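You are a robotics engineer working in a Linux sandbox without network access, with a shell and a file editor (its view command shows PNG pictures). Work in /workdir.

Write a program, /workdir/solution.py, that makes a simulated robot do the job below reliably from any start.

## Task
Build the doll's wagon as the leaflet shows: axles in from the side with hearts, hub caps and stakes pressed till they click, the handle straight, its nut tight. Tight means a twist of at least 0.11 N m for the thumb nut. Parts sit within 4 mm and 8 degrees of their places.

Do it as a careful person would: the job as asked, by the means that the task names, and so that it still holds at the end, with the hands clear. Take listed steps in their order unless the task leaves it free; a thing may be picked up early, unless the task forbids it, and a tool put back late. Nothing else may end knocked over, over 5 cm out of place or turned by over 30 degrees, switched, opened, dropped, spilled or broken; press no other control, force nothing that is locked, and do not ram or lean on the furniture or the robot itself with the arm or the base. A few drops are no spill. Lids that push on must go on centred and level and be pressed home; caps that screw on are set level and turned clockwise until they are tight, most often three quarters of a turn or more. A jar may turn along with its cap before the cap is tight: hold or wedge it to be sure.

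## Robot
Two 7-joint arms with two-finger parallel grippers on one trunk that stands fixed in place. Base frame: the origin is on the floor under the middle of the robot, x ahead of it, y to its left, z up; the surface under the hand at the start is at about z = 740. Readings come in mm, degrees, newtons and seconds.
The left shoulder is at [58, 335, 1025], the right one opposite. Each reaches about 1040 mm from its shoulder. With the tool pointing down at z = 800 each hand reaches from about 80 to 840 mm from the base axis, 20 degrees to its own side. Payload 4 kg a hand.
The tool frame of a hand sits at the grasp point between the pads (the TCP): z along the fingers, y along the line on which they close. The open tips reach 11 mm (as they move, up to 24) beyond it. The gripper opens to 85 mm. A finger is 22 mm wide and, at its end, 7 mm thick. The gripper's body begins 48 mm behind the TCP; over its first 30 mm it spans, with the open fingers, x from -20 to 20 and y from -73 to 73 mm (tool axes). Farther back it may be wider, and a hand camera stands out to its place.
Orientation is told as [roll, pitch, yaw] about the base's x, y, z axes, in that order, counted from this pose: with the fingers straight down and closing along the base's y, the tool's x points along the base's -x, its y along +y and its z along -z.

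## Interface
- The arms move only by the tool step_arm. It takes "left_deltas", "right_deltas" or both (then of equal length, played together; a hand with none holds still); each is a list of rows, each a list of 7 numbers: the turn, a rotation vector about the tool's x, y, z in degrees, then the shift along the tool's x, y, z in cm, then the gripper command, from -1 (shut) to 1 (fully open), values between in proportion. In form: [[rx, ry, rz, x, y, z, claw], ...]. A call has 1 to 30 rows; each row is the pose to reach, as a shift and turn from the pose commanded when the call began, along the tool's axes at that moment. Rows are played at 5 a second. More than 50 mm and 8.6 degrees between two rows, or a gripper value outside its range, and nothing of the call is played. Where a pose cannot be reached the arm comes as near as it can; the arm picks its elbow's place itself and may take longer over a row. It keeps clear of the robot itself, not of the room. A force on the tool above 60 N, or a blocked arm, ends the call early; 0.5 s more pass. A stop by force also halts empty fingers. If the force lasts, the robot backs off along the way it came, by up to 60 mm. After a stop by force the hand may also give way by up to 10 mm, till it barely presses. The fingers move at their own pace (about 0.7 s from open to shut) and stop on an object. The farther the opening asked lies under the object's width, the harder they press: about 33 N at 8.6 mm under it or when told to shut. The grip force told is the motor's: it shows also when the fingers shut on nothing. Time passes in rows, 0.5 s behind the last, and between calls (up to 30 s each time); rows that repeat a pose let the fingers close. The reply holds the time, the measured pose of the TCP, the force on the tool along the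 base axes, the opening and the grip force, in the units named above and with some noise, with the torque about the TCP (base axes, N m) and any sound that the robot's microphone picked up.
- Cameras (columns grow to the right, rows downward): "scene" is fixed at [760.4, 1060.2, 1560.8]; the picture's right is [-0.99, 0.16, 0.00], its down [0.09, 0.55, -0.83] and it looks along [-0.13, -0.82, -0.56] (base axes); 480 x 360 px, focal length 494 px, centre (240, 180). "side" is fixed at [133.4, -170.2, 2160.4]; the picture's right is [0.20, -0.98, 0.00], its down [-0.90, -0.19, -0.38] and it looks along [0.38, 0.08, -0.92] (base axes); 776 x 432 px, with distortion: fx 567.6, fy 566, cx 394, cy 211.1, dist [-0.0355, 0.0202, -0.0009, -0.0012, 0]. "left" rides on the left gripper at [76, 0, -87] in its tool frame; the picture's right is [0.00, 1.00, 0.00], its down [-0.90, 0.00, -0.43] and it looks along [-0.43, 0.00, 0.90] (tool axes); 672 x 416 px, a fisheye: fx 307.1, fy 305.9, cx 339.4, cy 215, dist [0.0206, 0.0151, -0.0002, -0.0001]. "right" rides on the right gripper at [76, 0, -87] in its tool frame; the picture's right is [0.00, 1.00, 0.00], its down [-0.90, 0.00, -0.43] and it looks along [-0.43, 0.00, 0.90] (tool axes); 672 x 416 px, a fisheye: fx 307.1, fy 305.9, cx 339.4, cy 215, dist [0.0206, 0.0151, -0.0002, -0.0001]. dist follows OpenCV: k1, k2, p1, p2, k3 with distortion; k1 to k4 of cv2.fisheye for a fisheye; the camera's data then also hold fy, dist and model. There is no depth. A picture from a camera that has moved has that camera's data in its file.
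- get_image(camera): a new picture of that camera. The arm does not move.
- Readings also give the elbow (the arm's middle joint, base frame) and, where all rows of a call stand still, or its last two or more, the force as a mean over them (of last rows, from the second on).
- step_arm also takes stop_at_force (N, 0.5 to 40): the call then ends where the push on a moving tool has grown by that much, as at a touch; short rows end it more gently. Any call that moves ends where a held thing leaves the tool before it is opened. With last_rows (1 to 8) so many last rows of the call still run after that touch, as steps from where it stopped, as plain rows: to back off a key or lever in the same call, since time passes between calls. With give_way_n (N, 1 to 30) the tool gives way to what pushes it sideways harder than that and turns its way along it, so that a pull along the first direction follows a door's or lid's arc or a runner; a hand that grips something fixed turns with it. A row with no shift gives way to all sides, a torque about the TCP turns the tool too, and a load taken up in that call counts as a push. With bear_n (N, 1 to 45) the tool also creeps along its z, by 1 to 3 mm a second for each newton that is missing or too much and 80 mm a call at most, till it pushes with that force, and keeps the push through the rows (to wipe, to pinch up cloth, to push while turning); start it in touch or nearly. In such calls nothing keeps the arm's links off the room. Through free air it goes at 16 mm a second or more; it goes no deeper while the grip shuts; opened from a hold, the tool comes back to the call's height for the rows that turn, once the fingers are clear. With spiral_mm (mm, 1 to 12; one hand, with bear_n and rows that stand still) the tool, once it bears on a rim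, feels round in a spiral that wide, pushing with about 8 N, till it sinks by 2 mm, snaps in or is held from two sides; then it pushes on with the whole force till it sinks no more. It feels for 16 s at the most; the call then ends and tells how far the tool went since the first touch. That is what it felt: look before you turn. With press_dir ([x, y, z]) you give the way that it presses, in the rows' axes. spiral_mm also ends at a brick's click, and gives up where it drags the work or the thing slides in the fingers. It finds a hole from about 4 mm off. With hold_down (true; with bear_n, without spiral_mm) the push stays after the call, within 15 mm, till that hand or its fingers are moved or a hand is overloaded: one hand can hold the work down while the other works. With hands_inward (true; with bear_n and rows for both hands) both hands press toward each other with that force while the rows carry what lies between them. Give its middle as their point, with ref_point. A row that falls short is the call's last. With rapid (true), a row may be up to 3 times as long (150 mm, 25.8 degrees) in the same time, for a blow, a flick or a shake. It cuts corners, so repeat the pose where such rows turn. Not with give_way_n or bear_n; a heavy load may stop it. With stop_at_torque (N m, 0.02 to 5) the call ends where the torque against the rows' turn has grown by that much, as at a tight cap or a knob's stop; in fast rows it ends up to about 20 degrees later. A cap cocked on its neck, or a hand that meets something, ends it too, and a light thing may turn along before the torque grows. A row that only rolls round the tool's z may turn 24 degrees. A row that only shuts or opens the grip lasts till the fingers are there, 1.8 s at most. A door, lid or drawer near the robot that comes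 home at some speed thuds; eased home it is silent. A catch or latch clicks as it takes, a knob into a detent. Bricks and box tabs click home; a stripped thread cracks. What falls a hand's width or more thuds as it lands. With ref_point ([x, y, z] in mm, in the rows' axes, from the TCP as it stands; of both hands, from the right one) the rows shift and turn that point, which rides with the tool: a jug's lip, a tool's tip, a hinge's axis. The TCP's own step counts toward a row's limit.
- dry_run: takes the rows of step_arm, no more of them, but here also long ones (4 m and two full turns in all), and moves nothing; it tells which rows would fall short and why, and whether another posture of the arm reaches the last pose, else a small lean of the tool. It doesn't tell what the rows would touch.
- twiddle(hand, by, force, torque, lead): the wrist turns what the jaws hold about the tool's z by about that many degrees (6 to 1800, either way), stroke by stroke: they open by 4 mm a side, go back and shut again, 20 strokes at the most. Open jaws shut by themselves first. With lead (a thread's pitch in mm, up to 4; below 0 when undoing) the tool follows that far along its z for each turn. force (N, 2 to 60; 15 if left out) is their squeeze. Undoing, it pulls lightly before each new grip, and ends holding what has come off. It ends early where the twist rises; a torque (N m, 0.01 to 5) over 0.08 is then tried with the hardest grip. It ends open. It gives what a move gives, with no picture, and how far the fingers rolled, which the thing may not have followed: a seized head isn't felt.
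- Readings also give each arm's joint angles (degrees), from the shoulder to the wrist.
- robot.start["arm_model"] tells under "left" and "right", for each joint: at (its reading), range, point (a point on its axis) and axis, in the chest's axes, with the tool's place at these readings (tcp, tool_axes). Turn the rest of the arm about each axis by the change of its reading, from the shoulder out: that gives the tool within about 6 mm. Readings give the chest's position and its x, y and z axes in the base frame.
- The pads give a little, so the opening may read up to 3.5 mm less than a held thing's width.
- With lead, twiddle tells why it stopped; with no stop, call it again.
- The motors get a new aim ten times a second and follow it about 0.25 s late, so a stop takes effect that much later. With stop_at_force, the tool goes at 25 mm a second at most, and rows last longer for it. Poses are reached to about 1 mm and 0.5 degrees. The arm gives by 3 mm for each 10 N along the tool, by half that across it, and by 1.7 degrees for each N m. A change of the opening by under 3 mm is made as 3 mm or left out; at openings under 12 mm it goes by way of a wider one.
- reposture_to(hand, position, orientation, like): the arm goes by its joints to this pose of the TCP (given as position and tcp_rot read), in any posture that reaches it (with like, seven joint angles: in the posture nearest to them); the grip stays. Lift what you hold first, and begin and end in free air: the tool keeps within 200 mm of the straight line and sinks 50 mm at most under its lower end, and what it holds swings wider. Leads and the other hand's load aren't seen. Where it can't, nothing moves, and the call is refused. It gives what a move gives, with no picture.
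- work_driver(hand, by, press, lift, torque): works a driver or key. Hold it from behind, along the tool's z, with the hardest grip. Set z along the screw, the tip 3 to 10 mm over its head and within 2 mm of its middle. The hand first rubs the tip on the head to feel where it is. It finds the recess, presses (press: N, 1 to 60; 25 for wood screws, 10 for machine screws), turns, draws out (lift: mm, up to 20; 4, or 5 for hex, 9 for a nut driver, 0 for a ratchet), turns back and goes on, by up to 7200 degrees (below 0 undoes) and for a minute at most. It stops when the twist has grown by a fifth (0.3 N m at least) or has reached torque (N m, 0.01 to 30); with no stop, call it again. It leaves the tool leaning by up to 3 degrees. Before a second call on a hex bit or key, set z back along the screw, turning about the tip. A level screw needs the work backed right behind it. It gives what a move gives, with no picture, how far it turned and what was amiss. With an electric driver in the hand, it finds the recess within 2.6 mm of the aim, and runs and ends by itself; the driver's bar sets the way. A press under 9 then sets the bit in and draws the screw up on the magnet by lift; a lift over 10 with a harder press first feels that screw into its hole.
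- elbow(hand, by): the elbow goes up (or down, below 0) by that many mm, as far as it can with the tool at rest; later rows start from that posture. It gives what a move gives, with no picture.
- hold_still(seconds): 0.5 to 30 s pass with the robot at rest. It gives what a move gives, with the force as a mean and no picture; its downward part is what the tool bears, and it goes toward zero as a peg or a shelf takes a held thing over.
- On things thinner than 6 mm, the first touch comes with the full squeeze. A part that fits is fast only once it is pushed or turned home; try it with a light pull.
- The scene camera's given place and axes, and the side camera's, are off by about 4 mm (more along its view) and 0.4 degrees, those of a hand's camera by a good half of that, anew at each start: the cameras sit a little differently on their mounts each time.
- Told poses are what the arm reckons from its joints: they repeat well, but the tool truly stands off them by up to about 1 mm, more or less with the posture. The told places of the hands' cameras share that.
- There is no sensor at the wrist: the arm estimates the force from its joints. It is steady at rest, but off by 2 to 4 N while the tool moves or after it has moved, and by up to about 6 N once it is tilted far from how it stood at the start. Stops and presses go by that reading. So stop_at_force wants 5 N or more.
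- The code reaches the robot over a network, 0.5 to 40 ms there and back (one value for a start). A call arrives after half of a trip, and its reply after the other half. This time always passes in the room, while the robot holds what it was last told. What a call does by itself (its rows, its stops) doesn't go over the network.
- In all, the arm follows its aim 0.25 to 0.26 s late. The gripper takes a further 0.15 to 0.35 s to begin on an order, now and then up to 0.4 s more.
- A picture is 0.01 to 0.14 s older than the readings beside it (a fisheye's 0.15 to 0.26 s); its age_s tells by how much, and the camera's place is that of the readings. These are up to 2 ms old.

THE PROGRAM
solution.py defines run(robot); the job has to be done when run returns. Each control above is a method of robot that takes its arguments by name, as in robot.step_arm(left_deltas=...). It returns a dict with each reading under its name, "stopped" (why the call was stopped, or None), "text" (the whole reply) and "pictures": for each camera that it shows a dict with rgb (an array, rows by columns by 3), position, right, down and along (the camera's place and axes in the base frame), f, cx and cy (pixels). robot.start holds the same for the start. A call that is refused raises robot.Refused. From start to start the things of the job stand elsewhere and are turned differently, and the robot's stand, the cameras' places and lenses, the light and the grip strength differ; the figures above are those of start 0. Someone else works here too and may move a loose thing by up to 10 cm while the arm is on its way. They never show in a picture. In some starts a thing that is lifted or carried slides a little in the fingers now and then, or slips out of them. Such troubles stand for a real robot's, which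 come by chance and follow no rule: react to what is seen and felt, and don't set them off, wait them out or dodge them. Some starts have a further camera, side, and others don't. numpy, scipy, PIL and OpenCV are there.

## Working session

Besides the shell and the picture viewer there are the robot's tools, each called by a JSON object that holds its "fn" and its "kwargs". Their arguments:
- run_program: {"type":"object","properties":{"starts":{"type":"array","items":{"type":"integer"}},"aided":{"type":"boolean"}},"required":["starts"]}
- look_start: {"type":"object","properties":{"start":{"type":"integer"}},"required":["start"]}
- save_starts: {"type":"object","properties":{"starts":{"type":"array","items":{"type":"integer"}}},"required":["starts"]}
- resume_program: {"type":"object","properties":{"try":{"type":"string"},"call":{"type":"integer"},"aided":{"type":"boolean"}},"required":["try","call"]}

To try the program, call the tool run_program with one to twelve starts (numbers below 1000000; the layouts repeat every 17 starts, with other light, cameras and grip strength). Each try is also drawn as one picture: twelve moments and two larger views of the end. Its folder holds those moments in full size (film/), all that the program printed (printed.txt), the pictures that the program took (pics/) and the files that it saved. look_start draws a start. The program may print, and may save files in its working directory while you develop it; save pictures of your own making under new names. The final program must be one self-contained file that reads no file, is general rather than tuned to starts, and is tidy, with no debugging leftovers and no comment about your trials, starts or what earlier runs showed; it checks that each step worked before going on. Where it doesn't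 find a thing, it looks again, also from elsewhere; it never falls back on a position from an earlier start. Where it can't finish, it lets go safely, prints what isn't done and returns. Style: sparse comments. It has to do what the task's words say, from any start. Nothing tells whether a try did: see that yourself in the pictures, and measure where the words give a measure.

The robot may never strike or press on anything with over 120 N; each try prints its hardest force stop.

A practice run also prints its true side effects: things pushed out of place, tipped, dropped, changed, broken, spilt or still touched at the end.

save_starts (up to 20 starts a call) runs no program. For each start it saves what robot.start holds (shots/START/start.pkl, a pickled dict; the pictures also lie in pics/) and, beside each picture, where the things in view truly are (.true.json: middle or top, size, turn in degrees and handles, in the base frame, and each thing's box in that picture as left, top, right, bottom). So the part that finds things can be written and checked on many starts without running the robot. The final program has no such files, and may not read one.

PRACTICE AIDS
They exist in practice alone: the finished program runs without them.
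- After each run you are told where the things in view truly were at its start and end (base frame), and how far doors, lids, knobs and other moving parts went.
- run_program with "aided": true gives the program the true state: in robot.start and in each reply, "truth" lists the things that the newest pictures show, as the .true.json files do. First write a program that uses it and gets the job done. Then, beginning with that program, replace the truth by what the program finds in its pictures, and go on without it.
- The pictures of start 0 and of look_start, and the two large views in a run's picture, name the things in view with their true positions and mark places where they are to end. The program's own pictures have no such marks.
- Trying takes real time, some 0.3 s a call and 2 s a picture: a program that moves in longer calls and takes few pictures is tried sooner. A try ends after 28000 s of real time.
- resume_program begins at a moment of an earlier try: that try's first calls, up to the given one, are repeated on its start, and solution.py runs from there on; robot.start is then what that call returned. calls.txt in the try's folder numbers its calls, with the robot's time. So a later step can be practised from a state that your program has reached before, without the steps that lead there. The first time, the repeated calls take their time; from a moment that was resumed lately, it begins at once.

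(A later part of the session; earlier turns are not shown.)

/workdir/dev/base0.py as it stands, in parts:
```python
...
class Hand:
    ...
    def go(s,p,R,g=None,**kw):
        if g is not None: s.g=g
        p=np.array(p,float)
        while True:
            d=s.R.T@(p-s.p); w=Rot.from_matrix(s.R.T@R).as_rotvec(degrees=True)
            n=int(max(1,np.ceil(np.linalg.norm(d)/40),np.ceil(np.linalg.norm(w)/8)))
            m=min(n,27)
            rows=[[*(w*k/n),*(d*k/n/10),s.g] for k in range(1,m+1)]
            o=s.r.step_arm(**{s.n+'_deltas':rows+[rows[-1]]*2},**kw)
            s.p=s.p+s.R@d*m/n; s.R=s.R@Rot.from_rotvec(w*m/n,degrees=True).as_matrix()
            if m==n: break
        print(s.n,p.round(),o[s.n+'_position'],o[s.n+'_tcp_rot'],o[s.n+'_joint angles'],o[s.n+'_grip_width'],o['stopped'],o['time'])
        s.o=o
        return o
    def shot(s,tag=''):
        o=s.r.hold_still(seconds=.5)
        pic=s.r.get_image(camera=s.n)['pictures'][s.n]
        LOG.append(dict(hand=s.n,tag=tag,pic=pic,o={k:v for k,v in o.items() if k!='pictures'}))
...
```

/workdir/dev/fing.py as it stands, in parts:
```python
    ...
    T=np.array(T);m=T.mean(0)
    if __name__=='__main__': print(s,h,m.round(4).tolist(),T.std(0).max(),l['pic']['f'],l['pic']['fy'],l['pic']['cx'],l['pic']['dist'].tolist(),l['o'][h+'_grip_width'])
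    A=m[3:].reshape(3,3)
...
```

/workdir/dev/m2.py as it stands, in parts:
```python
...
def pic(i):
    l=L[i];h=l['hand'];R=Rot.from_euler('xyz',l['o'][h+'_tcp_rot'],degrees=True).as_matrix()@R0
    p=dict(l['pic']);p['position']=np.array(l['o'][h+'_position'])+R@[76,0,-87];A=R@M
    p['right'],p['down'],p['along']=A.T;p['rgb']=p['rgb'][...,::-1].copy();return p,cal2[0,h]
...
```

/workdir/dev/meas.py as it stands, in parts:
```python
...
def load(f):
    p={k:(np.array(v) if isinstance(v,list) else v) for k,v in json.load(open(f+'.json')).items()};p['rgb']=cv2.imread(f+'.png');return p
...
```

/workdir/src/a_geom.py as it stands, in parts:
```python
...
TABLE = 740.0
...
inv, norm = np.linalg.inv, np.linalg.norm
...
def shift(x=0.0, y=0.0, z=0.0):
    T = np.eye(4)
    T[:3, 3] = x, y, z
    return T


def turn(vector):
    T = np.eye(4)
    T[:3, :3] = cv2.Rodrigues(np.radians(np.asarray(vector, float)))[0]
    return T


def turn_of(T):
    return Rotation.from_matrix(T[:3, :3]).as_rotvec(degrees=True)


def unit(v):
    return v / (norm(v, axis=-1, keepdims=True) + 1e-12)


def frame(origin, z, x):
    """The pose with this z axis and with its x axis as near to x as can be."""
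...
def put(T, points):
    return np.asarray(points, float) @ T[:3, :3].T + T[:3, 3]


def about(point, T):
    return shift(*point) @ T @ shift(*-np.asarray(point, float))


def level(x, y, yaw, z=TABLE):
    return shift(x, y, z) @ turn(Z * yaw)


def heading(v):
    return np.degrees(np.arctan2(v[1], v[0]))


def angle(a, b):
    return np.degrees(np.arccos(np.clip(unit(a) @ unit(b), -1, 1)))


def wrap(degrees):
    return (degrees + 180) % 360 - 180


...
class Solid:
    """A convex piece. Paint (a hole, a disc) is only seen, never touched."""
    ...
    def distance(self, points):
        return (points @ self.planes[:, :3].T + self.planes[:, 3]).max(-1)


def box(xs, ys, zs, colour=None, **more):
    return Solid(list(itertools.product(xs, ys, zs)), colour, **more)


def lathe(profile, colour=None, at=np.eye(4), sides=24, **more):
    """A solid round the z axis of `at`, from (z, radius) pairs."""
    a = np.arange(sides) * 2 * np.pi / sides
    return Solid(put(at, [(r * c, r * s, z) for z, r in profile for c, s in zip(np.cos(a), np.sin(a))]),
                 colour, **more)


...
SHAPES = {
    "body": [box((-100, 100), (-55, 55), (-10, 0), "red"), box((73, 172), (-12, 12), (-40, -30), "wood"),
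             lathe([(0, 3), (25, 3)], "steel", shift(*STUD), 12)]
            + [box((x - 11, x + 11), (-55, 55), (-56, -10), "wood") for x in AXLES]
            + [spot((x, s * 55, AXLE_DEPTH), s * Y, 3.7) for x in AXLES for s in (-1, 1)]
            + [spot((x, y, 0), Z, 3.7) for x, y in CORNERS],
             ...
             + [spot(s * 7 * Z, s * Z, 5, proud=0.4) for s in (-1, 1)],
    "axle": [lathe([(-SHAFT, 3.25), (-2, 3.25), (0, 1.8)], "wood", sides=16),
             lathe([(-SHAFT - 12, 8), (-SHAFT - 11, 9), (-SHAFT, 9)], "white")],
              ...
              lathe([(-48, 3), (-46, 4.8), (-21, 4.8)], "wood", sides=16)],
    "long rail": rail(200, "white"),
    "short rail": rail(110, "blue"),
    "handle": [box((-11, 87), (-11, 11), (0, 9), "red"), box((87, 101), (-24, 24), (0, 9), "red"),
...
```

View /workdir/v/a.png

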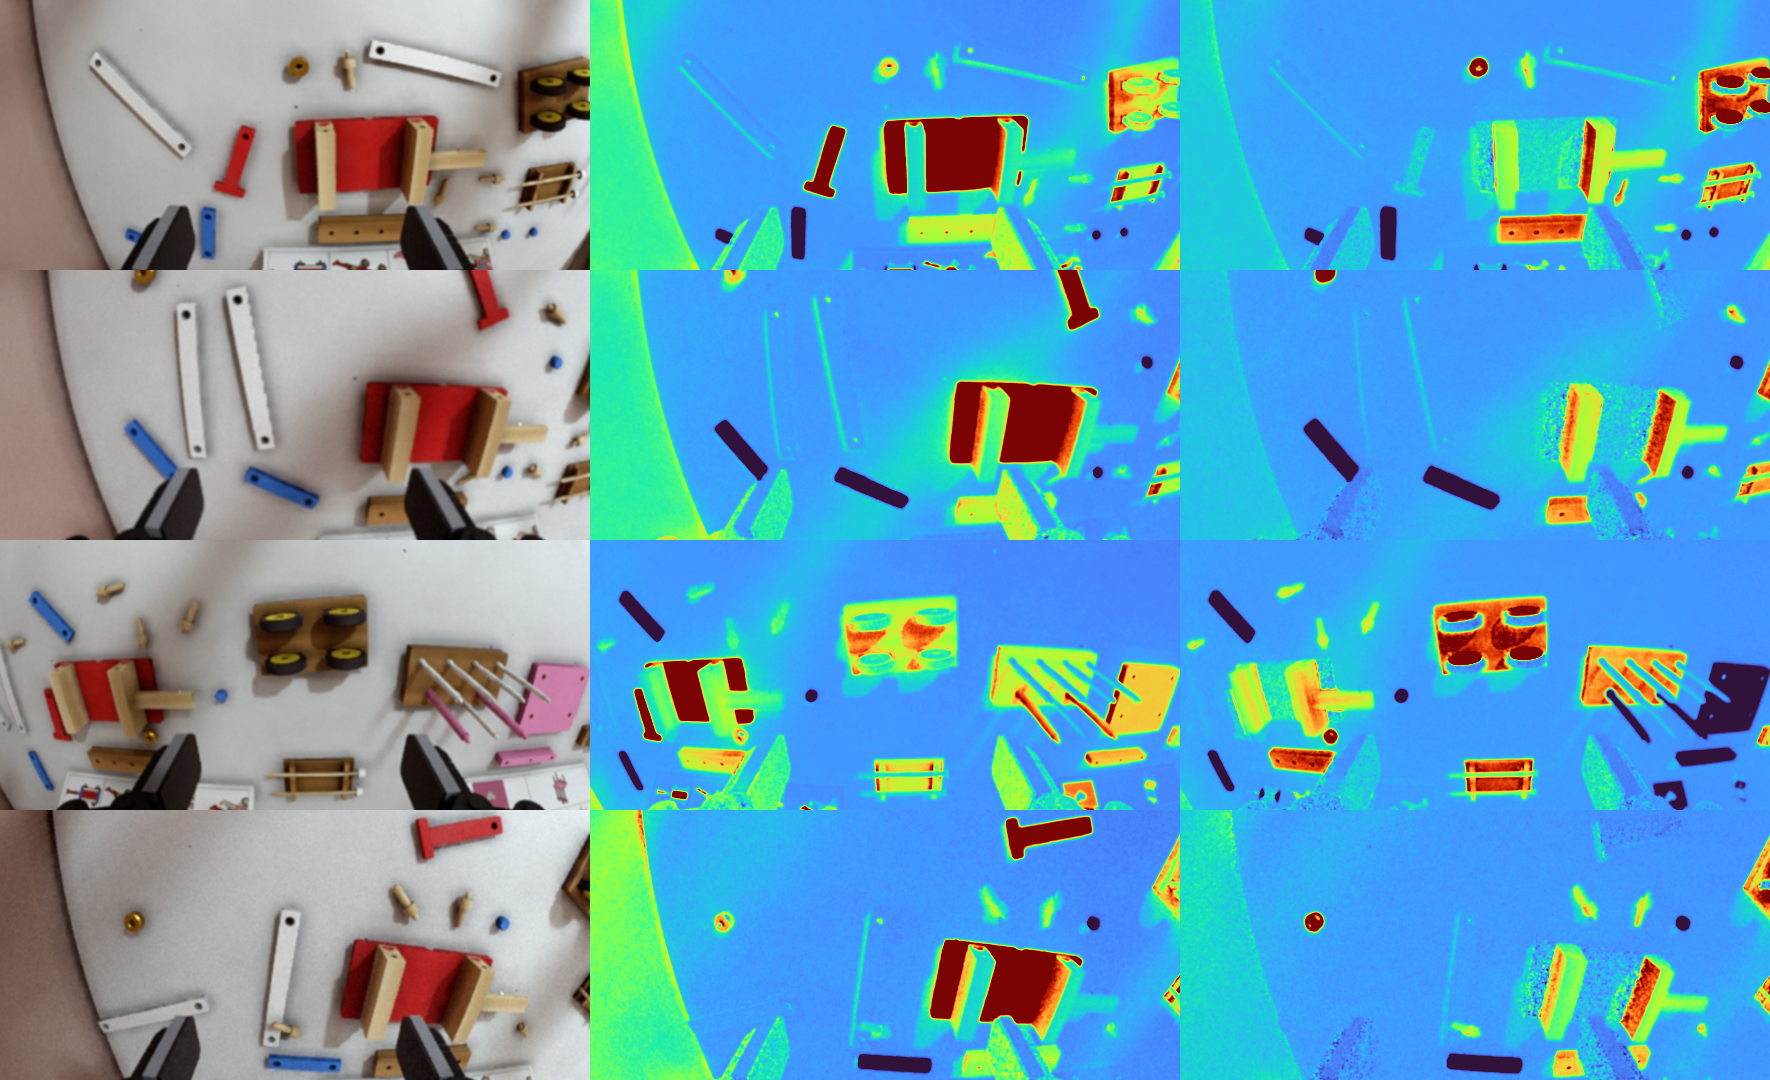

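```bash
cd /workdir; cat > src/b_vision.py <<'E'


class Thing:
    """A part or fixture. Its pose T counts from what it is on: the room, a hand or another thing."""

    def __init__(self, kind, T, on=None, solids=None):
        self.kind, self.T, self.on = kind, T, on
        self.solids = solids or SHAPES[kind]
        corners = np.vstack([s.corners for s in self.solids])
        self.centre = (corners.min(0) + corners.max(0)) / 2

    def base(self, view=None):
        return np.eye(4) if self.on is None else self.on.pose(view)

    def pose(self, view=None):
        return self.base(view) @ self.T

    def middle(self):
        return put(self.pose(), self.centre)

    def move_to(self, on):
        T = self.pose()
        self.on = on
        self.T = inv(self.base()) @ T

    def rides(self, other):
        return self is other or self.on is other or isinstance(self.on, Thing) and self.on.rides(other)

    def pieces(self, view=None):
        T = self.pose(view)
        return [(s, T) for s in self.solids]


def first_hit(origin, rays, pieces):
    """For each ray the index of the nearest piece it meets (-1 for none) and the distance."""
    who, depth = np.full(len(rays), -1), np.full(len(rays), np.inf)
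    for i, (solid, T) in enumerate(pieces):
        start = (origin - T[:3, 3]) @ T[:3, :3]
        local = rays @ T[:3, :3]
        to = solid.centre - start
        near = np.flatnonzero(to @ to - (local @ to) ** 2 < solid.radius ** 2)
        if len(near):
            slope = local[near] @ solid.planes[:, :3].T + 1e-12
            t = -(solid.planes[:, :3] @ start + solid.planes[:, 3]) / slope
            enter, leave = np.where(slope < 0, t, -np.inf).max(1), np.where(slope > 0, t, np.inf).min(1)
            hit = (enter < leave) & (enter > 0) & (enter < depth[near])
            who[near[hit]], depth[near[hit]] = i, enter[hit]
    return who, depth


def separation(pieces, others, enough=40.0):
    """The smallest gap between two sets of pieces, up to `enough`; negative where they overlap."""
    pieces, others = ([p for p in group if not p[0].paint] for group in (pieces, others))
    if not pieces or not others:
        return enough
    centres = np.array([put(T, s.centre) for s, T in pieces])
    radii = np.array([s.radius for s, _ in pieces])
    for b, B in others:
        back = inv(B)
        bound = b.distance(put(back, centres)) - radii
        for i in np.argsort(bound):
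            if bound[i] >= enough:
                break
            a, A = pieces[i]
            enough = min(enough, b.distance(put(back @ A, a.skin)).min())
            if b.radius < 200:
                enough = min(enough, a.distance(put(inv(A) @ B, b.skin)).min())
    return enough


# ---------------------------------------------------------------- seeing

def ramp(x, low, high):
    return np.clip((x - low) / (high - low), 0, 1)


def sample(image, uv):
    uv = uv.astype(np.float32)
    return cv2.remap(image, uv[..., 0], uv[..., 1], cv2.INTER_LINEAR, borderMode=cv2.BORDER_REPLICATE)


class View:
    """A hand camera's picture, balanced so that the table is a neutral 1."""

    def __init__(self, hand, picture, hands):
        self.hand = hand
        self.tools = {h: h.T for h in hands}
        self.arms = [piece for h in hands for piece in h.pieces() if piece[0].colour]
        self.focal = np.array([picture["f"], picture["fy"]])
        self.centre = np.array([picture["cx"], picture["cy"]])
        self.bend = np.r_[np.asarray(picture["dist"])[3::-1], 1]
        rgb = np.asarray(picture["rgb"], np.float32)
        self.size = np.array(rgb.shape[1::-1])
        few = cv2.blur(rgb, (5, 5))[::4, ::4].reshape(-1, 3) + 1
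        few = few[few.sum(1) > np.percentile(few.sum(1), 50)]
        tint = few / few.mean(1, keepdims=True)
        if hand.tint is None:
            hand.tint = np.median(tint, 0)
        plain = norm(tint - hand.tint, axis=1) < 0.1
        white = np.median(few[plain], 0) if plain.sum() > 300 else hand.tint * np.median(few.mean(1))
        self.rgb = (rgb / white).astype(np.float32)
        self.maps = {}

    def pose(self):
        return self.tools[self.hand] @ self.hand.mount

    def lens(self, points):
        r = norm(points[..., :2], axis=-1, keepdims=True) + 1e-9
        t = np.arctan2(r, points[..., 2:])
        return points[..., :2] / r * t * np.polyval(self.bend, np.minimum(t * t, 2)) * self.focal + self.centre

    def project(self, points):
        return self.lens(put(inv(self.pose()), points))

    def rays(self, uv):
        xy = (uv - self.centre) / self.focal
        t = r = norm(xy, axis=-1, keepdims=True) + 1e-9
        for _ in range(6):
            t = r / np.polyval(self.bend, t * t)
        return np.concatenate([xy / r * np.sin(t), np.cos(t)], -1) @ self.pose()[:3, :3].T

    def holds(self, uv, margin=4):
        inside = ((uv > margin) & (uv < self.size - 1 - margin)).all(-1)
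        return inside & (norm(uv - self.centre, axis=-1) < 0.48 * self.size[0])

    def likeness(self, colour):
        if colour not in self.maps:
            soft = cv2.GaussianBlur(self.rgb, (0, 0), 0.7) + 0.04
            r, g, b = np.log(soft).transpose(2, 0, 1)
            value = soft.max(2)
            red = ramp(r - g - 0.5 * (g - b), 0.45, 0.95)
            warm = (g - b - 0.3 * np.maximum(r - g, 0)) * (1 - red)
            if colour == "hole":
                image = -np.log(value) / 0.7
            elif colour == "dot":
                image = ramp(value / cv2.morphologyEx(value, cv2.MORPH_CLOSE, np.ones((25, 25))), 0.8, 0.35)
            elif colour == "white":
                around = cv2.medianBlur(np.clip(value * 150, 0, 255).astype(np.uint8), 81) / np.float32(150)
                image = ramp(soft.min(2) / (around + 0.01), 0.85, 1.12)
            else:
                image = {"red": red, "blue": ramp(b - r, 0.25, 0.8), "wood": ramp(warm, 0.08, 0.28),
                         "pale": ramp(warm, 0.05, 0.2) * ramp(warm, 0.55, 0.35) * ramp(value, 0.4, 0.8),
                         "brown": ramp(warm, 0.25, 0.45) * ramp(r - g, 0.12, 0.25),
                         "brass": ramp(warm, 0.35, 0.75), "yellow": ramp(2 * g - b - r, 0.35, 0.8),
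                         "black": ramp(value, 0.55, 0.3) * ramp(warm, 0.35, 0.15) * (1 - red),
                         }.get(colour, 0 * red)
            self.maps[colour] = image.astype(np.float32)
        return self.maps[colour]

    def covered(self, pieces):
        """The mask of the pixels that these pieces fill."""
        mask = np.zeros(self.size[::-1], np.uint8)
        for solid, T in pieces:
            points = put(inv(self.pose()) @ T, solid.skin)
            uv = self.lens(points[unit(points)[:, 2] > 0.2])
            if len(uv) > 2:
                cv2.fillConvexPoly(mask, cv2.convexHull(uv.astype(np.int32)), 1)
        return cv2.dilate(mask, np.ones((7, 7)))

    def outline(self, solid, T):
        """Points round the solid's silhouette (its own frame), their pixels and the outward normals."""
        seen = inv(self.pose()) @ T
        corners = put(seen, solid.corners)
        flat = corners @ frame((0, 0, 0), put(seen, solid.centre), X + 0.01 * Y)[:3, :3]
        flat = flat[:, :2] / np.maximum(flat[:, 2:], 1)
        ring = cv2.convexHull(flat.astype(np.float32) * 1000, returnPoints=False)[:, 0]
        ring = np.r_[ring, ring[0]]
        run = np.r_[0, np.cumsum(norm(np.diff(unit(corners[ring]), axis=0), axis=1))] * self.focal[0]
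        count = int(np.clip(run[-1] / 3, 12, 160))
        at = (np.arange(count) + 0.5) * run[-1] / count
        points, ahead = (np.stack([np.interp(at + d, run, c) for c in solid.corners[ring].T], 1) for d in (0, 0.2))
        uv = self.lens(put(seen, points))
        along = unit(self.lens(put(seen, ahead)) - uv)
        return points, uv, np.stack([along[:, 1], -along[:, 0]], 1)

    def edges(self, thing, scene, reach):
        """Where the picture has the thing's outline: points, normals, matched offsets, found flags, solids."""
        T, origin = thing.pose(self), self.pose()[:3, 3]
        own = [s for s in thing.solids if s.colour not in ("white", "steel")]
        pieces = [(s, T) for s in own] + [(s, T) for s in thing.solids if s not in own] + scene + self.arms
        rings = [self.outline(s, T) for s in own]
        index = np.concatenate([np.full(len(r[0]), i) for i, r in enumerate(rings)])
        points, uv, out = (np.vstack(part) for part in zip(*rings))
        probes = self.rays(np.vstack([uv - 0.8 * out, uv + 2.5 * out]))
        who, depth = (a.reshape(2, -1) for a in first_hit(origin, probes, pieces))
        colours = np.array([s.colour for s, _ in pieces] + ["table"])
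        inner, outer = colours[index], colours[who[1]]
        paint = np.array([s.paint for s in own])[index]
        clear = (depth[1] > norm(put(T, points) - origin, axis=1) - 3) & (inner != outer)
        clear &= (inner != "black") | (outer != "finger")
        keep = (who[0] == index) & clear & self.holds(uv) & (~paint | (who[1] >= 0) & (who[1] < len(thing.solids)))
        points, uv, out, index, inner, outer = (a[keep] for a in (points, uv, out, index, inner, outer))
        if not len(points):
            return points, out, np.zeros(0), np.zeros(0, bool), index

        t = np.arange(-reach - 1.5, reach + 1.6, 0.5)
        line = uv[:, None] + t[:, None] * out[:, None]
        profile = np.zeros(line.shape[:2])
        for colour in set(inner):
            profile[inner == colour] = sample(self.likeness(colour), line[inner == colour])
        for colour in set(outer) & {"red", "yellow", "black"}:
            some = (outer == colour) & (inner != "hole")
            if some.any():
                profile[some] = (profile[some] - sample(self.likeness(colour), line[some])) * 0.6
        step = np.minimum(profile[:, :-6] - profile[:, 6:], 1.5)
        best = (step * (1 - 0.4 * (t[3:-3] / reach) ** 2)).argmax(1)
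        offset = t[3:-3][best]
        found = step[np.arange(len(best)), best] > 0.3
        for _ in range(2):
            rgb = sample(self.rgb, uv[:, None] + (offset[:, None] + np.linspace(-2, 2, 9))[..., None] * out[:, None])
            span = rgb[:, :1] - rgb[:, -1:]
            share = np.clip(((rgb - rgb[:, -1:]) * span).sum(2) / ((span * span).sum(2) + 1e-6), 0, 1)
            offset = offset + np.clip((share.sum(1) - 4.5) * 0.5, -0.8, 0.8)
        return points, out, (uv * out).sum(1) + offset, found, index


FLAT = (15, 15, 0, 0, 0, 10)
FREE = (10, 10, 10, 15, 15, 15)


def fit(things, views, others, give=FLAT, reach=8, tune=False):
    """Moves the things till their outlines match the views; `give` is how far each may go along and about
    the axes of what it is on. With `tune` the camera's mount moves too. Returns the share matched of each."""
    sigma = np.r_[np.tile(give, len(things)), np.array([3, 3, 3, 0.5, 0.5, 0.5]) * tune] + 1e-6
    total = np.zeros(len(sigma))
    for width in (reach, max(reach / 2, 3), 3, 2):
        marks = [(i, v, *v.edges(t, [p for o in others if o is not t for p in o.pieces(v)], width))
                 for i, t in enumerate(things) for v in views]
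        for tolerance in (0.7 * width, 0.45 * width, 0.3 * width):
            H, g = np.diag(sigma ** -2), -total * sigma ** -2
            hits, counts = np.zeros(len(things)), np.zeros(len(things))
            for i, view, points, out, target, found, index in marks:
                thing = things[i]
                to_camera = inv(view.pose()) @ thing.base(view)
                placed = put(thing.T, points)
                seen = put(to_camera, placed)
                now = (view.lens(seen) * out).sum(1)
                slope = np.stack([(view.lens(seen + 0.1 * e) * out).sum(1) - now for e in np.eye(3)], 1) / 0.1
                pull = slope @ to_camera[:3, :3]
                J = np.hstack([pull, np.radians(np.cross(placed - put(thing.T, thing.centre), pull)),
                               -slope, -np.radians(np.cross(seen, slope))])
                error = target - now
                sharp = np.array([3.0 if s.paint else 1.0 for s in thing.solids if s.colour not in ("white", "steel")])
                weight = found * sharp[index] / (1 + (error / tolerance) ** 2) ** 2 / 2
                slots = np.r_[6 * i:6 * i + 6, -6:0]
                H[np.ix_(slots, slots)] += J.T @ (J * weight[:, None])
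                g[slots] += J.T @ (weight * error)
                hits[i] += (found & (abs(error) < 1.3)).sum()
                counts[i] += len(found)
            step = np.linalg.solve(H, g)
            total += step
            for thing, d in zip(things, step.reshape(-1, 6)):
                thing.T = shift(*d[:3]) @ about(put(thing.T, thing.centre), turn(d[3:])) @ thing.T
            if tune:
                views[0].hand.mount = views[0].hand.mount @ shift(*step[-6:-3]) @ turn(step[-3:])
    return hits / np.maximum(counts, 15)


# How each kind lies: its pose over a spot of the table, the colours to look for at their heights, the turns to try.
STANDING = turn(Y * 90)
WHEEL_SLOTS = [shift(x, y, 34) @ STANDING for x in (-28, 28) for y in (-40, 40)]
AXLE_SLOTS = [shift(86.5, y, 21) @ STANDING for y in (-22, 22)]
LIES = {
    "body": (turn(X * 180), {"red": 10, "wood": 50}, range(0, 360, 4)),
    "rack": (shift(), {"brown": 16, "black": 52}, range(0, 180, 4)),
    "cradle": (shift(), {"brown": 12, "pale": 23}, range(0, 360, 3)),
    "block": (shift(), {"brown": 18, "dot": 20}, range(0, 180, 3)),
    "long rail": (shift(), {"white": 10, "dot": 10}, np.arange(0, 180, 1.5)),
    "short rail": (shift(), {"blue": 7}, range(0, 180, 4)),
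    "handle": (shift(-45), {"red": 6}, range(0, 360, 5)),
    "nut": (shift(), {"brass": 9}, [0]),
    "cap": (turn(X * 180), {"blue": 8}, [0]),
    "stake": (shift(23.8, 0, 10.8) @ turn(Y * 82), {"wood": 9}, range(0, 360, 12)),
}
CONTENTS = {"rack": [("wheel", T) for T in WHEEL_SLOTS], "cradle": [("axle", T) for T in AXLE_SLOTS]}
CELL = 2.0


def from_above(views, colour, height, corner, shape, blockers):
    """A map of the colour's likeness at that height over the table, merged from the views."""
    grid = np.dstack([*(np.indices(shape) * CELL + np.reshape(corner, (2, 1, 1))), np.full(shape, TABLE + height)])
    total, weights = np.zeros(shape), np.full(shape, 1e-4)
    for view in views:
        uv = view.project(grid)
        away = view.pose()[:3, 3] - grid
        far = norm(away, axis=2)
        hidden = view.covered(view.arms + [p for t in blockers for p in t.pieces(view)])
        weight = view.holds(uv) * (sample(hidden, uv) == 0) * (away[..., 2] / far) ** 3 * (300 / far) ** 2
        total += weight * sample(view.likeness(colour), uv)
        weights += weight
    return (total / weights).astype(np.float32)


def stencil(pieces, colour, yaw):
    """Positive where the pieces show the colour from above, negative round that."""
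    half = int(max(norm(put(T, s.corners)[:, :2], axis=1).max() for s, T in pieces) / CELL) + 7
    mask = np.zeros((2 * half + 1,) * 2, np.uint8)
    for solid, T in sorted(pieces, key=lambda p: put(p[1], p[0].corners)[:, 2].max()):
        xy = put(turn(Z * yaw) @ T, solid.corners)[:, 1::-1] / CELL + half
        shows = solid.colour == {"dot": "hole"}.get(colour, colour)
        cv2.fillConvexPoly(mask, cv2.convexHull((xy * 16).astype(np.int32)), int(shows), shift=4)
    inner = cv2.erode(mask, np.ones((3, 3))) + 0.3 * mask
    ring = cv2.dilate(mask, cv2.getStructuringElement(cv2.MORPH_ELLIPSE, (9, 9))) - mask
    return (inner / inner.sum() - ring / ring.sum()).astype(np.float32)


def search(kind, views, low, high, blockers=(), most=6):
    """The best matches of a kind between two corners of the table, as (score, pose)."""
    lie, colours, yaws = LIES[kind]
    pieces = [(s, lie) for s in SHAPES[kind]] + [(s, T) for k, T in CONTENTS.get(kind, []) for s in SHAPES[k]]
    pad = len(stencil(pieces, next(iter(colours)), 0)) // 2
    corner = np.asarray(low, float) - pad * CELL
    shape = tuple((np.subtract(high, low) / CELL).astype(int) + 2 * pad + 1)
    maps = {c: from_above(views, c, h, corner, shape, blockers) for c, h in colours.items()}
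    best, best_yaw = np.zeros(np.subtract(shape, 2 * pad)), np.zeros(np.subtract(shape, 2 * pad))
    for yaw in yaws:
        parts = [np.maximum(cv2.matchTemplate(maps[c], stencil(pieces, c, yaw), cv2.TM_CCORR), 0) for c in colours]
        score = np.prod(parts, 0) ** (1 / len(parts))
        best_yaw[score > best] = yaw
        best = np.maximum(best, score)
    found = []
    for _ in range(most):
        i, j = np.unravel_index(best.argmax(), best.shape)
        found.append((best[i, j], level(low[0] + i * CELL, low[1] + j * CELL, best_yaw[i, j]) @ lie))
        cv2.circle(best, (int(j), int(i)), 9, 0, -1)
    return found
E
sed -i 's/(0, 1.8)\], "wood", sides=16),$/(0, 1.8)], "pale", sides=16),/' src/a_geom.py; grep -n '"pale"' src/a_geom.py
cat > src/c_arm.py <<'E'


# ---------------------------------------------------------------- arms

MOUNT = frame((76, 0, -87), (-0.4298, 0, 0.9029), Y)
PALM = [box((-20, 20), (-38, 38), (-80, -62), "finger"),
        lathe([(-142, 38), (-85, 42), (-72, 30)], "finger", sides=12),
        lathe([(-325, 42), (-142, 40)], "arm", sides=12),
        box((30, 98), (-24, 24), (-122, -84))]
FINGERS = {}


def tip_of(width):
    """How far the finger tips reach beyond the TCP at an opening."""
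    return np.sqrt(57.5 ** 2 - (width / 2 - 5.5) ** 2) - 33


def gripper(width):
    width = int(round(np.clip(width, 0, 85)))
    if width not in FINGERS:
        w, t = width / 2, tip_of(width)
        outlines = [(11, [(w, t), (w + 7.5, t), (w + 9, t - 37), (w, t - 37)]),
                    (13.5, [(w + 7, t - 16), (w + 31, t - 47), (w + 31, t - 57), (w + 1, t - 48)]),
                    (19.5, [(w + 2, t - 41), (w + 13, t - 41), (20, -80), (7, -80)]),
                    (9, [(w + 31, t - 49), (w + 20, t - 54), (30, -88), (62 + width / 12, -64 - width / 3.5)])]
        FINGERS[width] = [Solid([(x, s * y, z) for y, z in yz for x in (-half, half)], "finger")
                          for half, yz in outlines for s in (-1, 1)]
    return FINGERS[width] + PALM


def spin(axis, degrees):
    return turn(axis * degrees)[:3, :3]


class Hand:
    def __init__(self, robot, name):
        self.robot, self.name = robot, name
        self.side = 1 if name == "left" else -1
        self.mount, self.tint, self.claw = MOUNT, None, 1.0
        start = robot.start
        model = start["arm_model"][name]
        chest = frame(start["chest position"], start["chest axes"][2], start["chest axes"][0])
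        self.rest, self.limits = np.array(model["at"]), np.array(model["range"])
        self.points, self.axes = put(chest, model["point"]), unit(np.array(model["axis"]) @ chest[:3, :3].T)
        self.tool = chest @ frame(model["tcp"], model["tool_axes"][2], model["tool_axes"][0])
        straight, (self.shoulder, elbow, wrist) = self.forward(np.zeros(7))
        self.straight, self.stem = straight[:3, :3], norm(straight[:3, 3] - wrist)
        self.bones = elbow[2] - self.shoulder[2], wrist[2] - elbow[2]
        self.links = [lathe([(-30, r), (b + 30, r)], "arm", sides=10) for b, r in zip(self.bones, (56, 48))]
        self.read(start)

    def read(self, reply):
        get = lambda key: np.array(reply[f"{self.name}_{key}"], float)
        self.T = shift(*get("position"))
        self.T[:3, :3] = Rotation.from_euler("xyz", get("tcp_rot"), degrees=True).as_matrix() * [-1, 1, -1]
        self.q, self.width, self.force = get("joint angles"), float(get("grip_width")), get("ft_force")

    def pose(self, view=None):
        return view.tools[self] if view else self.T

    def forward(self, q):
        """The tool's pose and the places of shoulder, elbow and wrist at these joint angles."""
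        T, joints = np.eye(4), []
        for point, axis, by in zip(self.points, self.axes, q - self.rest):
            joints.append(put(T, point))
            T = T @ about(point, turn(axis * by))
        return T @ self.tool, joints[1::2]

    def joints(self, T, swivel=0.0):
        """Joint angles for a pose with the elbow up (swivelled inward by that much); None if out of reach."""
        wrist = aim = T[:3, 3] - self.stem * T[:3, 2]
        a, b = self.bones
        for _ in range(3):
            line = aim - self.shoulder
            d = norm(line)
            if not 200 < d < a + b - 1:
                return None
            up = spin(line / d, self.side * swivel) @ unit(Z - line * line[2] / d ** 2)
            hinge = np.cross(up, line / d)
            upper = spin(hinge, -np.degrees(np.arccos((a * a + d * d - b * b) / (2 * a * d)))) @ line / d
            A = np.column_stack([np.cross(hinge, upper), hinge, upper])
            bend = angle(upper, line - a * upper)
            first, second = (Rotation.from_matrix(M).as_euler("ZYZ", degrees=True)
                             for M in (A, (A @ spin(Y, bend)).T @ T[:3, :3] @ self.straight.T))
            q = np.r_[first * [-1, 1, 1], bend, second]
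            aim = aim + wrist - self.forward(q)[1][2]
        return q

    def strain(self, q):
        """How awkward a posture is: 0 is easy, 1 and more is not to be used."""
        if q is None:
            return 9.0
        room = np.minimum(q - self.limits[:, 0], self.limits[:, 1] - q)
        return max(*(1 - (room - 4) / 20), (45 - q[5]) / 27, (38 - q[3]) / 20, (20 - q[1]) / 14, 0)

    def posture(self, T):
        """The easiest of a few postures for a pose, and its strain."""
        best = None, 9.0
        for swivel in (0, 20, -20, 40):
            q = self.joints(T, swivel)
            cost = self.strain(q) + abs(swivel) / 100
            if cost < best[1]:
                best = q, cost
            if q is None or best[1] < 0.3:
                break
        return best

    def pieces(self, T=None, width=None, q=None):
        """The gripper and, where the joint angles are known, the arm."""
        if T is None:
            T, q = self.T, self.q
        pieces = [(s, T) for s in gripper(self.width if width is None else width)]
        if q is not None:
            joints = self.forward(q)[1]
            pieces += [(s, frame(a, b - a, X + 0.1 * Y)) for s, a, b in zip(self.links, joints, joints[1:])]
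        return pieces
E
cat > dev/off.py <<'E'
import sys,pickle,json,glob,time,os,warnings
src=''.join(open(f).read() for f in sorted(glob.glob('/workdir/src/[a-y]_*.py')))
exec(compile(src,'lib','exec'))
np.set_printoptions(precision=2,suppress=True,linewidth=170)
class Rob: pass
def hands_of(start):
    r=Rob();r.start=pickle.load(open(f'/workdir/shots/{start}/start.pkl','rb'));return {n:Hand(r,n) for n in('left','right')},r
def old_views(run,start):
    H,r=hands_of(start);V=[]
    for n in H: V.append(View(H[n],r.start['pictures'][n],H.values()));V[-1].tag='start'
    for l in pickle.load(open(f'/workdir/runs/{run}/log.pkl','rb')):
        for h in H.values():
            if h.name+'_position' in l['o']: h.read(l['o'])
        v=View(H[l['hand']],l['pic'],H.values());v.tag=l['tag'];V.append(v)
    return H,V
def truth(start):
    T={}
    for f in glob.glob(f'/workdir/shots/{start}/pics/*.true.json'):
        for t in json.load(open(f))['things']: T[t['name'],tuple(t['centre'])]=t
    return list(T.values())
def draw(v,things,others,scale=3,crop=True,reach=2,pad=25):
    im=cv2.resize(np.clip(v.rgb[...,::-1]*190,0,255).astype(np.uint8),None,fx=scale,fy=scale,interpolation=cv2.INTER_CUBIC);U=[]
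    for t in things:
        P,out,tg,found,idx=v.edges(t,[p for o in others if o is not t for p in o.pieces(v)],reach)
        uv=v.project(put(t.pose(v),P));U.append(uv)
        for u,n,g,f in zip(uv,out,tg,found):
            e=g-u@n;c=(0,255,0) if f and abs(e)<1.3 else (255,0,255)
            cv2.circle(im,tuple(((u+.5)*scale*16-8).astype(int)),16,c,-1,cv2.LINE_AA,4)
    U=np.vstack(U)
    if crop and len(U):
        a=np.maximum(U.min(0)-pad,0).astype(int)*scale;b=(U.max(0)+pad).astype(int)*scale;im=im[a[1]:b[1],a[0]:b[0]]
    return im[::-1,::-1].copy()
def sheet(ims,f='/workdir/v/a.png',W=1800):
    rows=[[]]
    for i in ims:
        if sum(k.shape[1]+4 for k in rows[-1])+i.shape[1]>W and rows[-1]: rows.append([])
        rows[-1].append(i)
    rows=[np.hstack([cv2.copyMakeBorder(i,0,max(k.shape[0] for k in r)+4-i.shape[0],0,4,0) for i in r]) for r in rows]
    w=max(r.shape[1] for r in rows);cv2.imwrite(f,np.vstack([cv2.copyMakeBorder(r,0,0,0,w-r.shape[1],0) for r in rows]))
E
cat > dev/t1.py <<'E'
from off import *
H,V=old_views('003_start0',0)
for h in H.values():
    for sw in (0,30):
        q=h.joints(h.tool,sw);print(h.rest,q,h.forward(q)[0][:3,3]-h.tool[:3,3],turn_of(inv(h.forward(q)[0])@h.tool),h.forward(q)[1][1])
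print([(v.hand.name[0],v.tag) for v in V])
S=[v for v in V if v.tag in('start','survey')]
for t in truth(0): print(t['name'],t['centre'],t['yaw'])
for k in LIES:
    t0=time.time();r=search(k,S,(250,-640),(950,480),most=7 if k=='stake' else 4)
    print(k,round(time.time()-t0,1),[(round(s,2),*put(T,Thing(k,T).centre)[:2].round().astype(int).tolist(),int(heading((T@inv(LIES[k][0]))[:,0]))) for s,T in [(float(a),b) for a,b in r]])
E
cd dev; python3 t1.py
```

```text
138:    "axle": [lathe([(-SHAFT, 3.25), (-2, 3.25), (0, 1.8)], "pale", sides=16),
[-18.89  21.71 -40.14  89.43  14.34  74.12 156.77] [  9.31  17.02   0.    90.45  -0.01  72.53 170.62] [ 0.05 -0.12  0.  ] [0.   0.   0.03] [ 182.15  315.25 1426.99]
[-18.89  21.71 -40.14  89.43  14.34  74.12 156.77] [  53.35   25.84   65.87   91.96  -24.01   77.95 -164.58] [ 0.13 -0.14  0.  ] [-0.    0.    0.04] [ 179.73  184.08 1400.85]Traceback (most recent call last):
  File "/workdir/dev/t1.py", line 5, in <module>
    q=h.joints(h.tool,sw);print(h.rest,q,h.forward(q)[0][:3,3]-h.tool[:3,3],turn_of(inv(h.forward(q)[0])@h.tool),h.forward(q)[1][1])
                                         ~~~~~~~~~^^^
  File "lib", line 542, in forward
TypeError: unsupported operand type(s) for -: 'NoneType' and 'float'
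```

```bash
cd /workdir/dev; python3 - <<'E'
from off import *
H,r=hands_of(0);h=H['right'];print(r.start['arm_model']['right']);print(h.forward(np.zeros(7)),h.bones,h.stem);print(H['left'].forward(np.zeros(7)))
E
```

```text
{'at': [-2.87, 31.83, -40.72, 75.99, 20.35, 79.34, 142.95], 'range': [[-175.0, 175.0], [-126.0, 126.0], [-175.0, 175.0], [2.0, 145.0], [-175.0, 175.0], [-117.0, 117.0], [-175.0, 175.0]], 'point': [[60.0, -330.0, -128.4], [59.7, -335.4, 0.0], [170.2, -347.3, 178.7], [277.8, -347.9, 359.7], [437.7, -219.0, 323.9], [520.6, -155.9, 304.6], [520.6, -155.1, 137.1]], 'axis': [[0.0, 0.0, 1.0], [0.0502, 0.9987, 0.0], [-0.5268, 0.0265, -0.8496], [-0.5155, 0.7848, 0.3441], [-0.7832, -0.5944, 0.1823], [-0.6042, 0.7968, 0.0024], [-0.0007, -0.0035, 1.0]], 'slides': [False, False, False, False, False, False, False], 'tcp': [520.7, -154.6, -4.9], 'tool_axes': [[-1.0, -0.0021, -0.0007], [-0.0021, 1.0, 0.0035], [0.0007, 0.0035, -1.0]]}
(array([[  -1.  ,    0.  ,    0.  ,   60.14],
       [  -0.  ,   -1.  ,    0.  , -328.78],
       [   0.  ,    0.  ,    1.  , 2069.36],
       [   0.  ,    0.  ,    0.  ,    1.  ]]), [array([  60.  , -335.58, 1024.7 ]), array([  60.04, -335.58, 1445.52]), array([  60.1 , -329.02, 1759.86])]) (np.float64(420.8188958137391), np.float64(314.33875758270415)) 309.50274210149564
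(array([[  -1.  ,    0.  ,   -0.  ,   59.63],
       [  -0.  ,   -1.  ,    0.  ,  328.45],
       [  -0.  ,    0.  ,    1.  , 2069.22],
       [   0.  ,    0.  ,    0.  ,    1.  ]]), [array([  59.81,  335.2 , 1024.7 ]), array([  59.76,  335.2 , 1445.4 ]), array([  59.7 ,  328.62, 1759.72])])
```

```bash
cd /workdir; python3 - <<'E'
s=open('src/c_arm.py').read()
s=s.replace("""        self.bones =""","""        self.signs = np.sign([turn_of(self.forward(e)[0] @ inv(straight)).sum() for e in np.eye(7)])
        self.bones =""")
s=s.replace("""            q = np.r_[first * [-1, 1, 1], bend, second]
""","""            if abs(first[2]) > 100:
                first = wrap(first * [1, -1, 1] + [180, 0, 180])
            q = np.r_[first, bend, second] * self.signs
""")
s=s.replace(", (20 - q[1]) / 14, 0)",", 0)")
open('src/c_arm.py','w').write(s)
E
cd dev; python3 t1.py
```

```text
[-18.89  21.71 -40.14  89.43  14.34  74.12 156.77] [  9.31  17.02   0.    90.45  -0.01  72.53 170.62] [ 0.05 -0.12  0.  ] [0.   0.   0.03] [ 182.15  315.25 1426.99]
[-18.89  21.71 -40.14  89.43  14.34  74.12 156.77] [  53.35   25.84   65.87   91.96  -24.01   77.95 -164.58] [ 0.13 -0.14  0.  ] [-0.    0.    0.04] [ 179.73  184.08 1400.85]
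[ -2.87  31.83 -40.72  75.99  20.35  79.34 142.95] [ 20.61  26.31   0.    77.03  -0.18  76.56 159.6 ] [-0.21  0.23  0.  ] [-0.   -0.03  0.04] [ 236.51 -269.53 1401.9 ]
[ -2.87  31.83 -40.72  75.99  20.35  79.34 142.95] [  50.91   32.13   52.29   78.33  -25.38   81.5  -179.14] [-0.1   0.25  0.  ] [ 0.   -0.03  0.03] [ 209.91 -158.09 1378.37]
[('l', 'start'), ('r', 'start'), ('r', 'survey'), ('r', 'survey'), ('r', 'survey'), ('r', 'survey'), ('r', 'survey'), ('r', 'survey'), ('r', 'cal'), ('r', 'cal'), ('r', 'cal'), ('r', 'cal'), ('r', 'cal'), ('r', 'cal'), ('r', 'cal'), ('r', 'cal'), ('r', 'cal'), ('r', 'cal'), ('r', 'cal'), ('r', 'grip'), ('r', 'grip'), ('r', 'grip'), ('r', 'grip'), ('r', 'grip'), ('r', 'grip'), ('l', 'survey'), ('l', 'survey'), ('l', 'survey'), ('l', 'survey'), ('l', 'survey'), ('l', 'survey'), ('l', 'cal'), ('l', 'cal'), ('l', 'cal'), ('l', 'cal'), ('l', 'cal'), ('l', 'cal'), ('l', 'cal'), ('l', 'cal'), ('l', 'cal'), ('l', 'cal'), ('l', 'cal')]
doll wagon body [614.0, -65.0, 768.0] 93.0
wagon axle [657.0, 260.0, 761.0] -174.0
wagon wheel [468.0, 244.0, 774.0] -74.0
wagon wheel [491.0, 168.0, 774.0] -74.0
wagon axle [701.0, 264.0, 761.0] -174.0
wagon wheel [522.0, 260.0, 774.0] -74.0
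wagon wheel [544.0, 183.0, 774.0] -74.0
long side rail [481.0, -10.0, 745.0] 82.0
short end rail [764.0, -351.0, 745.0] 170.0
long side rail [535.0, -422.0, 745.0] 41.0
short end rail [796.0, -465.0, 745.0] 66.0
wagon handle [627.0, -285.0, 744.0] -21.0
hub cap [792.0, 281.0, 746.0] -40.0
hub cap [789.0, 204.0, 746.0] 96.0
corner stake [659.0, 120.0, 748.0] -23.0
corner stake [495.0, -133.0, 748.0] -82.0
body 3.9 [(0.59, 613, -66, 92), (0.42, 597, -68, 88), (0.41, 626, -65, 100), (0.3, 584, -67, 80)]
rack 2.4 [(0.59, 506, 212, 16), (0.41, 512, 194, 16), (0.37, 502, 230, 16), (0.26, 516, 176, 16)]
cradle 2.7 [(0.55, 678, 262, -84), (0.48, 680, 238, 96), (0.44, 676, 280, -84), (0.36, 682, 220, 96)]
block 2.3 [(0.56, 744, -88, 0), (0.39, 744, -48, 0), (0.38, 744, -128, 0), (0.26, 742, -8, 3)]
long rail 2.9 [(0.67, 480, -12, 82), (0.65, 534, -422, 40), (0.26, 742, 222, 111), (0.26, 806, -64, 70)]
short rail 1.1 [(0.76, 764, -352, 168), (0.71, 794, -464, 68), (0.68, 746, -348, 168), (0.68, 782, -354, 172)]
handle 1.0 [(0.86, 626, -286, -19), (0.64, 606, -278, -19), (0.61, 644, -292, 160), (0.56, 622, -194, -175)]
nut 0.9 [(0.71, 492, -198, 0), (0.2, 528, 150, 0), (0.19, 520, 260, 0), (0.19, 540, 180, 0)]
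cap 0.6 [(0.83, 788, 278, 0), (0.83, 786, 200, 0), (0.58, 810, -360, 0), (0.54, 716, -344, 0)]
stake 0.7 [(0.79, 682, 26, -12), (0.66, 658, 118, 96), (0.66, 762, 140, 84), (0.61, 496, -136, -167), (0.55, 490, -196, -59), (0.53, 450, 248, 96), (0.53, 482, 142, -59)]
```

```bash
cd /workdir/dev; cat > t2.py <<'E'
from off import *
COUNT={"body":1,"rack":1,"cradle":1,"block":1,"long rail":2,"short rail":2,"handle":1,"nut":1,"cap":2,"stake":4}
def detect(S):
    things=[]
    for k,n in COUNT.items():
        got=0
        for s,T in search(k,S,(250,-720),(950,520),[t for t in things if t.kind in('body','wheel','rack','cradle','block')],most=25):
            t=Thing(k,T);rivals=[o for o in things if k!='stake' or o.kind not in('long rail','short rail','handle')]
            if got<n and separation(t.pieces(),[p for o in rivals for p in o.pieces()],1)>-4:
                got+=1;t.score=s;things.append(t)
                things+=[Thing(c,T@inv(LIES[k][0])@P) for c,P in CONTENTS.get(k,[])]
    return things
if __name__=='__main__':
  cal2=pickle.load(open('cal2.pkl','rb'))
  for st in (0,4,9):
    H,V=old_views(f'003_start{st}',st)
    S=[v for v in V if v.tag in('start','survey')]
    things=detect(S);print([(t.kind,round(float(t.score),2)) for t in things if hasattr(t,'score')])
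    for n,h in H.items():
        t0=time.time();C=[v for v in V if v.hand is h and v.tag in('cal','survey')]
        use=[t for t in things if t.kind in('body','block','long rail','short rail','handle','cap')]
        for reach in (8,3):
            q=fit(use,C,things,reach=reach,tune=True);D=inv(MOUNT)@h.mount
            print(st,n,D[:3,3],turn_of(D),cal2[st,n],q.mean().round(2),round(time.time()-t0,1))
        print(np.array([t.middle()[:2] for t in use]).T)
    pickle.dump(([(t.kind,t.T) for t in things],{n:h.mount for n,h in H.items()}),open(f'things{st}.pkl','wb'))
E
python3 t2.py
```

```text
[('body', 0.59), ('rack', 0.59), ('cradle', 0.55), ('block', 0.56), ('long rail', 0.67), ('long rail', 0.65), ('short rail', 0.76), ('short rail', 0.71), ('handle', 0.86), ('nut', 0.71), ('cap', 0.83), ('cap', 0.83), ('stake', 0.81), ('stake', 0.66), ('stake', 0.66), ('stake', 0.61)]
0 left [ 1.76  0.69 -3.55] [-0.15  0.21 -0.01] [ 1.85  0.46 -2.35 -0.16  0.19  0.03] 0.95 3.9
0 left [ 1.76  0.68 -3.57] [-0.15  0.21 -0.01] [ 1.85  0.46 -2.35 -0.16  0.19  0.03] 0.95 6.6
[[ 613.9   745.33  481.21  535.13  764.24  796.44  627.94  791.63  789.2 ]
 [ -65.13  -86.98  -10.22 -422.27 -350.42 -465.05 -285.63  281.45  204.59]]
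0 right [ 2.04  0.76 -3.04] [ 0.04 -0.15 -0.05] [ 1.91  0.77 -2.67  0.04 -0.13 -0.07] 0.95 4.0
0 right [ 2.06  0.77 -3.04] [ 0.04 -0.15 -0.05] [ 1.91  0.77 -2.67  0.04 -0.13 -0.07] 0.94 6.8
[[ 613.93  745.02  481.12  534.59  764.36  796.66  627.7   792.38  789.8 ]
 [ -65.03  -87.06  -10.16 -421.47 -350.68 -464.93 -285.79  281.63  205.1 ]]
[('body', 0.57), ('rack', 0.54), ('cradle', 0.59), ('block', 0.59), ('long rail', 0.68), ('long rail', 0.67), ('short rail', 0.77), ('short rail', 0.76), ('handle', 0.83), ('nut', 0.69), ('cap', 0.89), ('cap', 0.88), ('stake', 0.76), ('stake', 0.66), ('stake', 0.65), ('stake', 0.55)]
4 left [0.65 1.35 1.57] [0.11 0.12 0.01] [ 0.98  1.68  2.76  0.18  0.04 -0.03] 0.82 4.0
4 left [0.66 1.38 1.61] [0.12 0.12 0.01] [ 0.98  1.68  2.76  0.18  0.04 -0.03] 0.81 6.8
[[ 597.81  744.69  590.    576.69  737.15  796.64  437.96  587.33  435.22]
 [ -78.06  -87.96 -524.   -316.81 -323.03 -366.83 -146.91  121.68   74.34]]
4 right [-0.25 -0.38 -2.4 ] [-0.03  0.09 -0.01] [-0.06 -0.09 -2.1   0.02  0.05  0.01] 0.95 4.0
4 right [-0.25 -0.38 -2.4 ] [-0.03  0.09 -0.01] [-0.06 -0.09 -2.1   0.02  0.05  0.01] 0.95 6.8
[[ 597.44  744.02  590.33  577.01  736.82  796.01  437.62  586.72  435.24]
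 [ -76.6   -86.5  -525.31 -316.25 -321.43 -364.59 -146.46  122.68   75.02]]
[('body', 0.56), ('rack', 0.51), ('cradle', 0.56), ('block', 0.5), ('long rail', 0.72), ('long rail', 0.68), ('short rail', 0.76), ('short rail', 0.64), ('handle', 0.7), ('nut', 0.75), ('cap', 0.83), ('cap', 0.74), ('stake', 0.7), ('stake', 0.69), ('stake', 0.66), ('stake', 0.62)]
9 left [0.62 1.26 1.74] [-0.14  0.01  0.01] [ 0.63  1.47  1.94 -0.09 -0.   -0.04] 0.67 3.7
9 left [0.62 1.25 1.75] [-0.14  0.01  0.01] [ 0.63  1.47  1.94 -0.09 -0.   -0.04] 0.66 6.3
[[ 586.56  744.3   562.    593.41  750.82  870.49  676.85  419.19  861.13]
 [ -75.85 -136.79 -490.   -443.56 -362.78 -414.9  -310.71  129.56  178.92]]
9 right [ 1.67  0.74 -0.32] [-0.25  0.27  0.09] [ 1.86  0.77  0.01 -0.23  0.23  0.09] 0.85 3.9
9 right [ 1.67  0.74 -0.31] [-0.25  0.27  0.09] [ 1.86  0.77  0.01 -0.23  0.23  0.09] 0.85 7.0
[[ 587.07  744.57  564.52  594.05  750.43  871.27  676.72  420.65  862.06]
 [ -76.66 -138.47 -485.42 -442.39 -364.2  -404.87 -311.82  128.37  176.76]]
```

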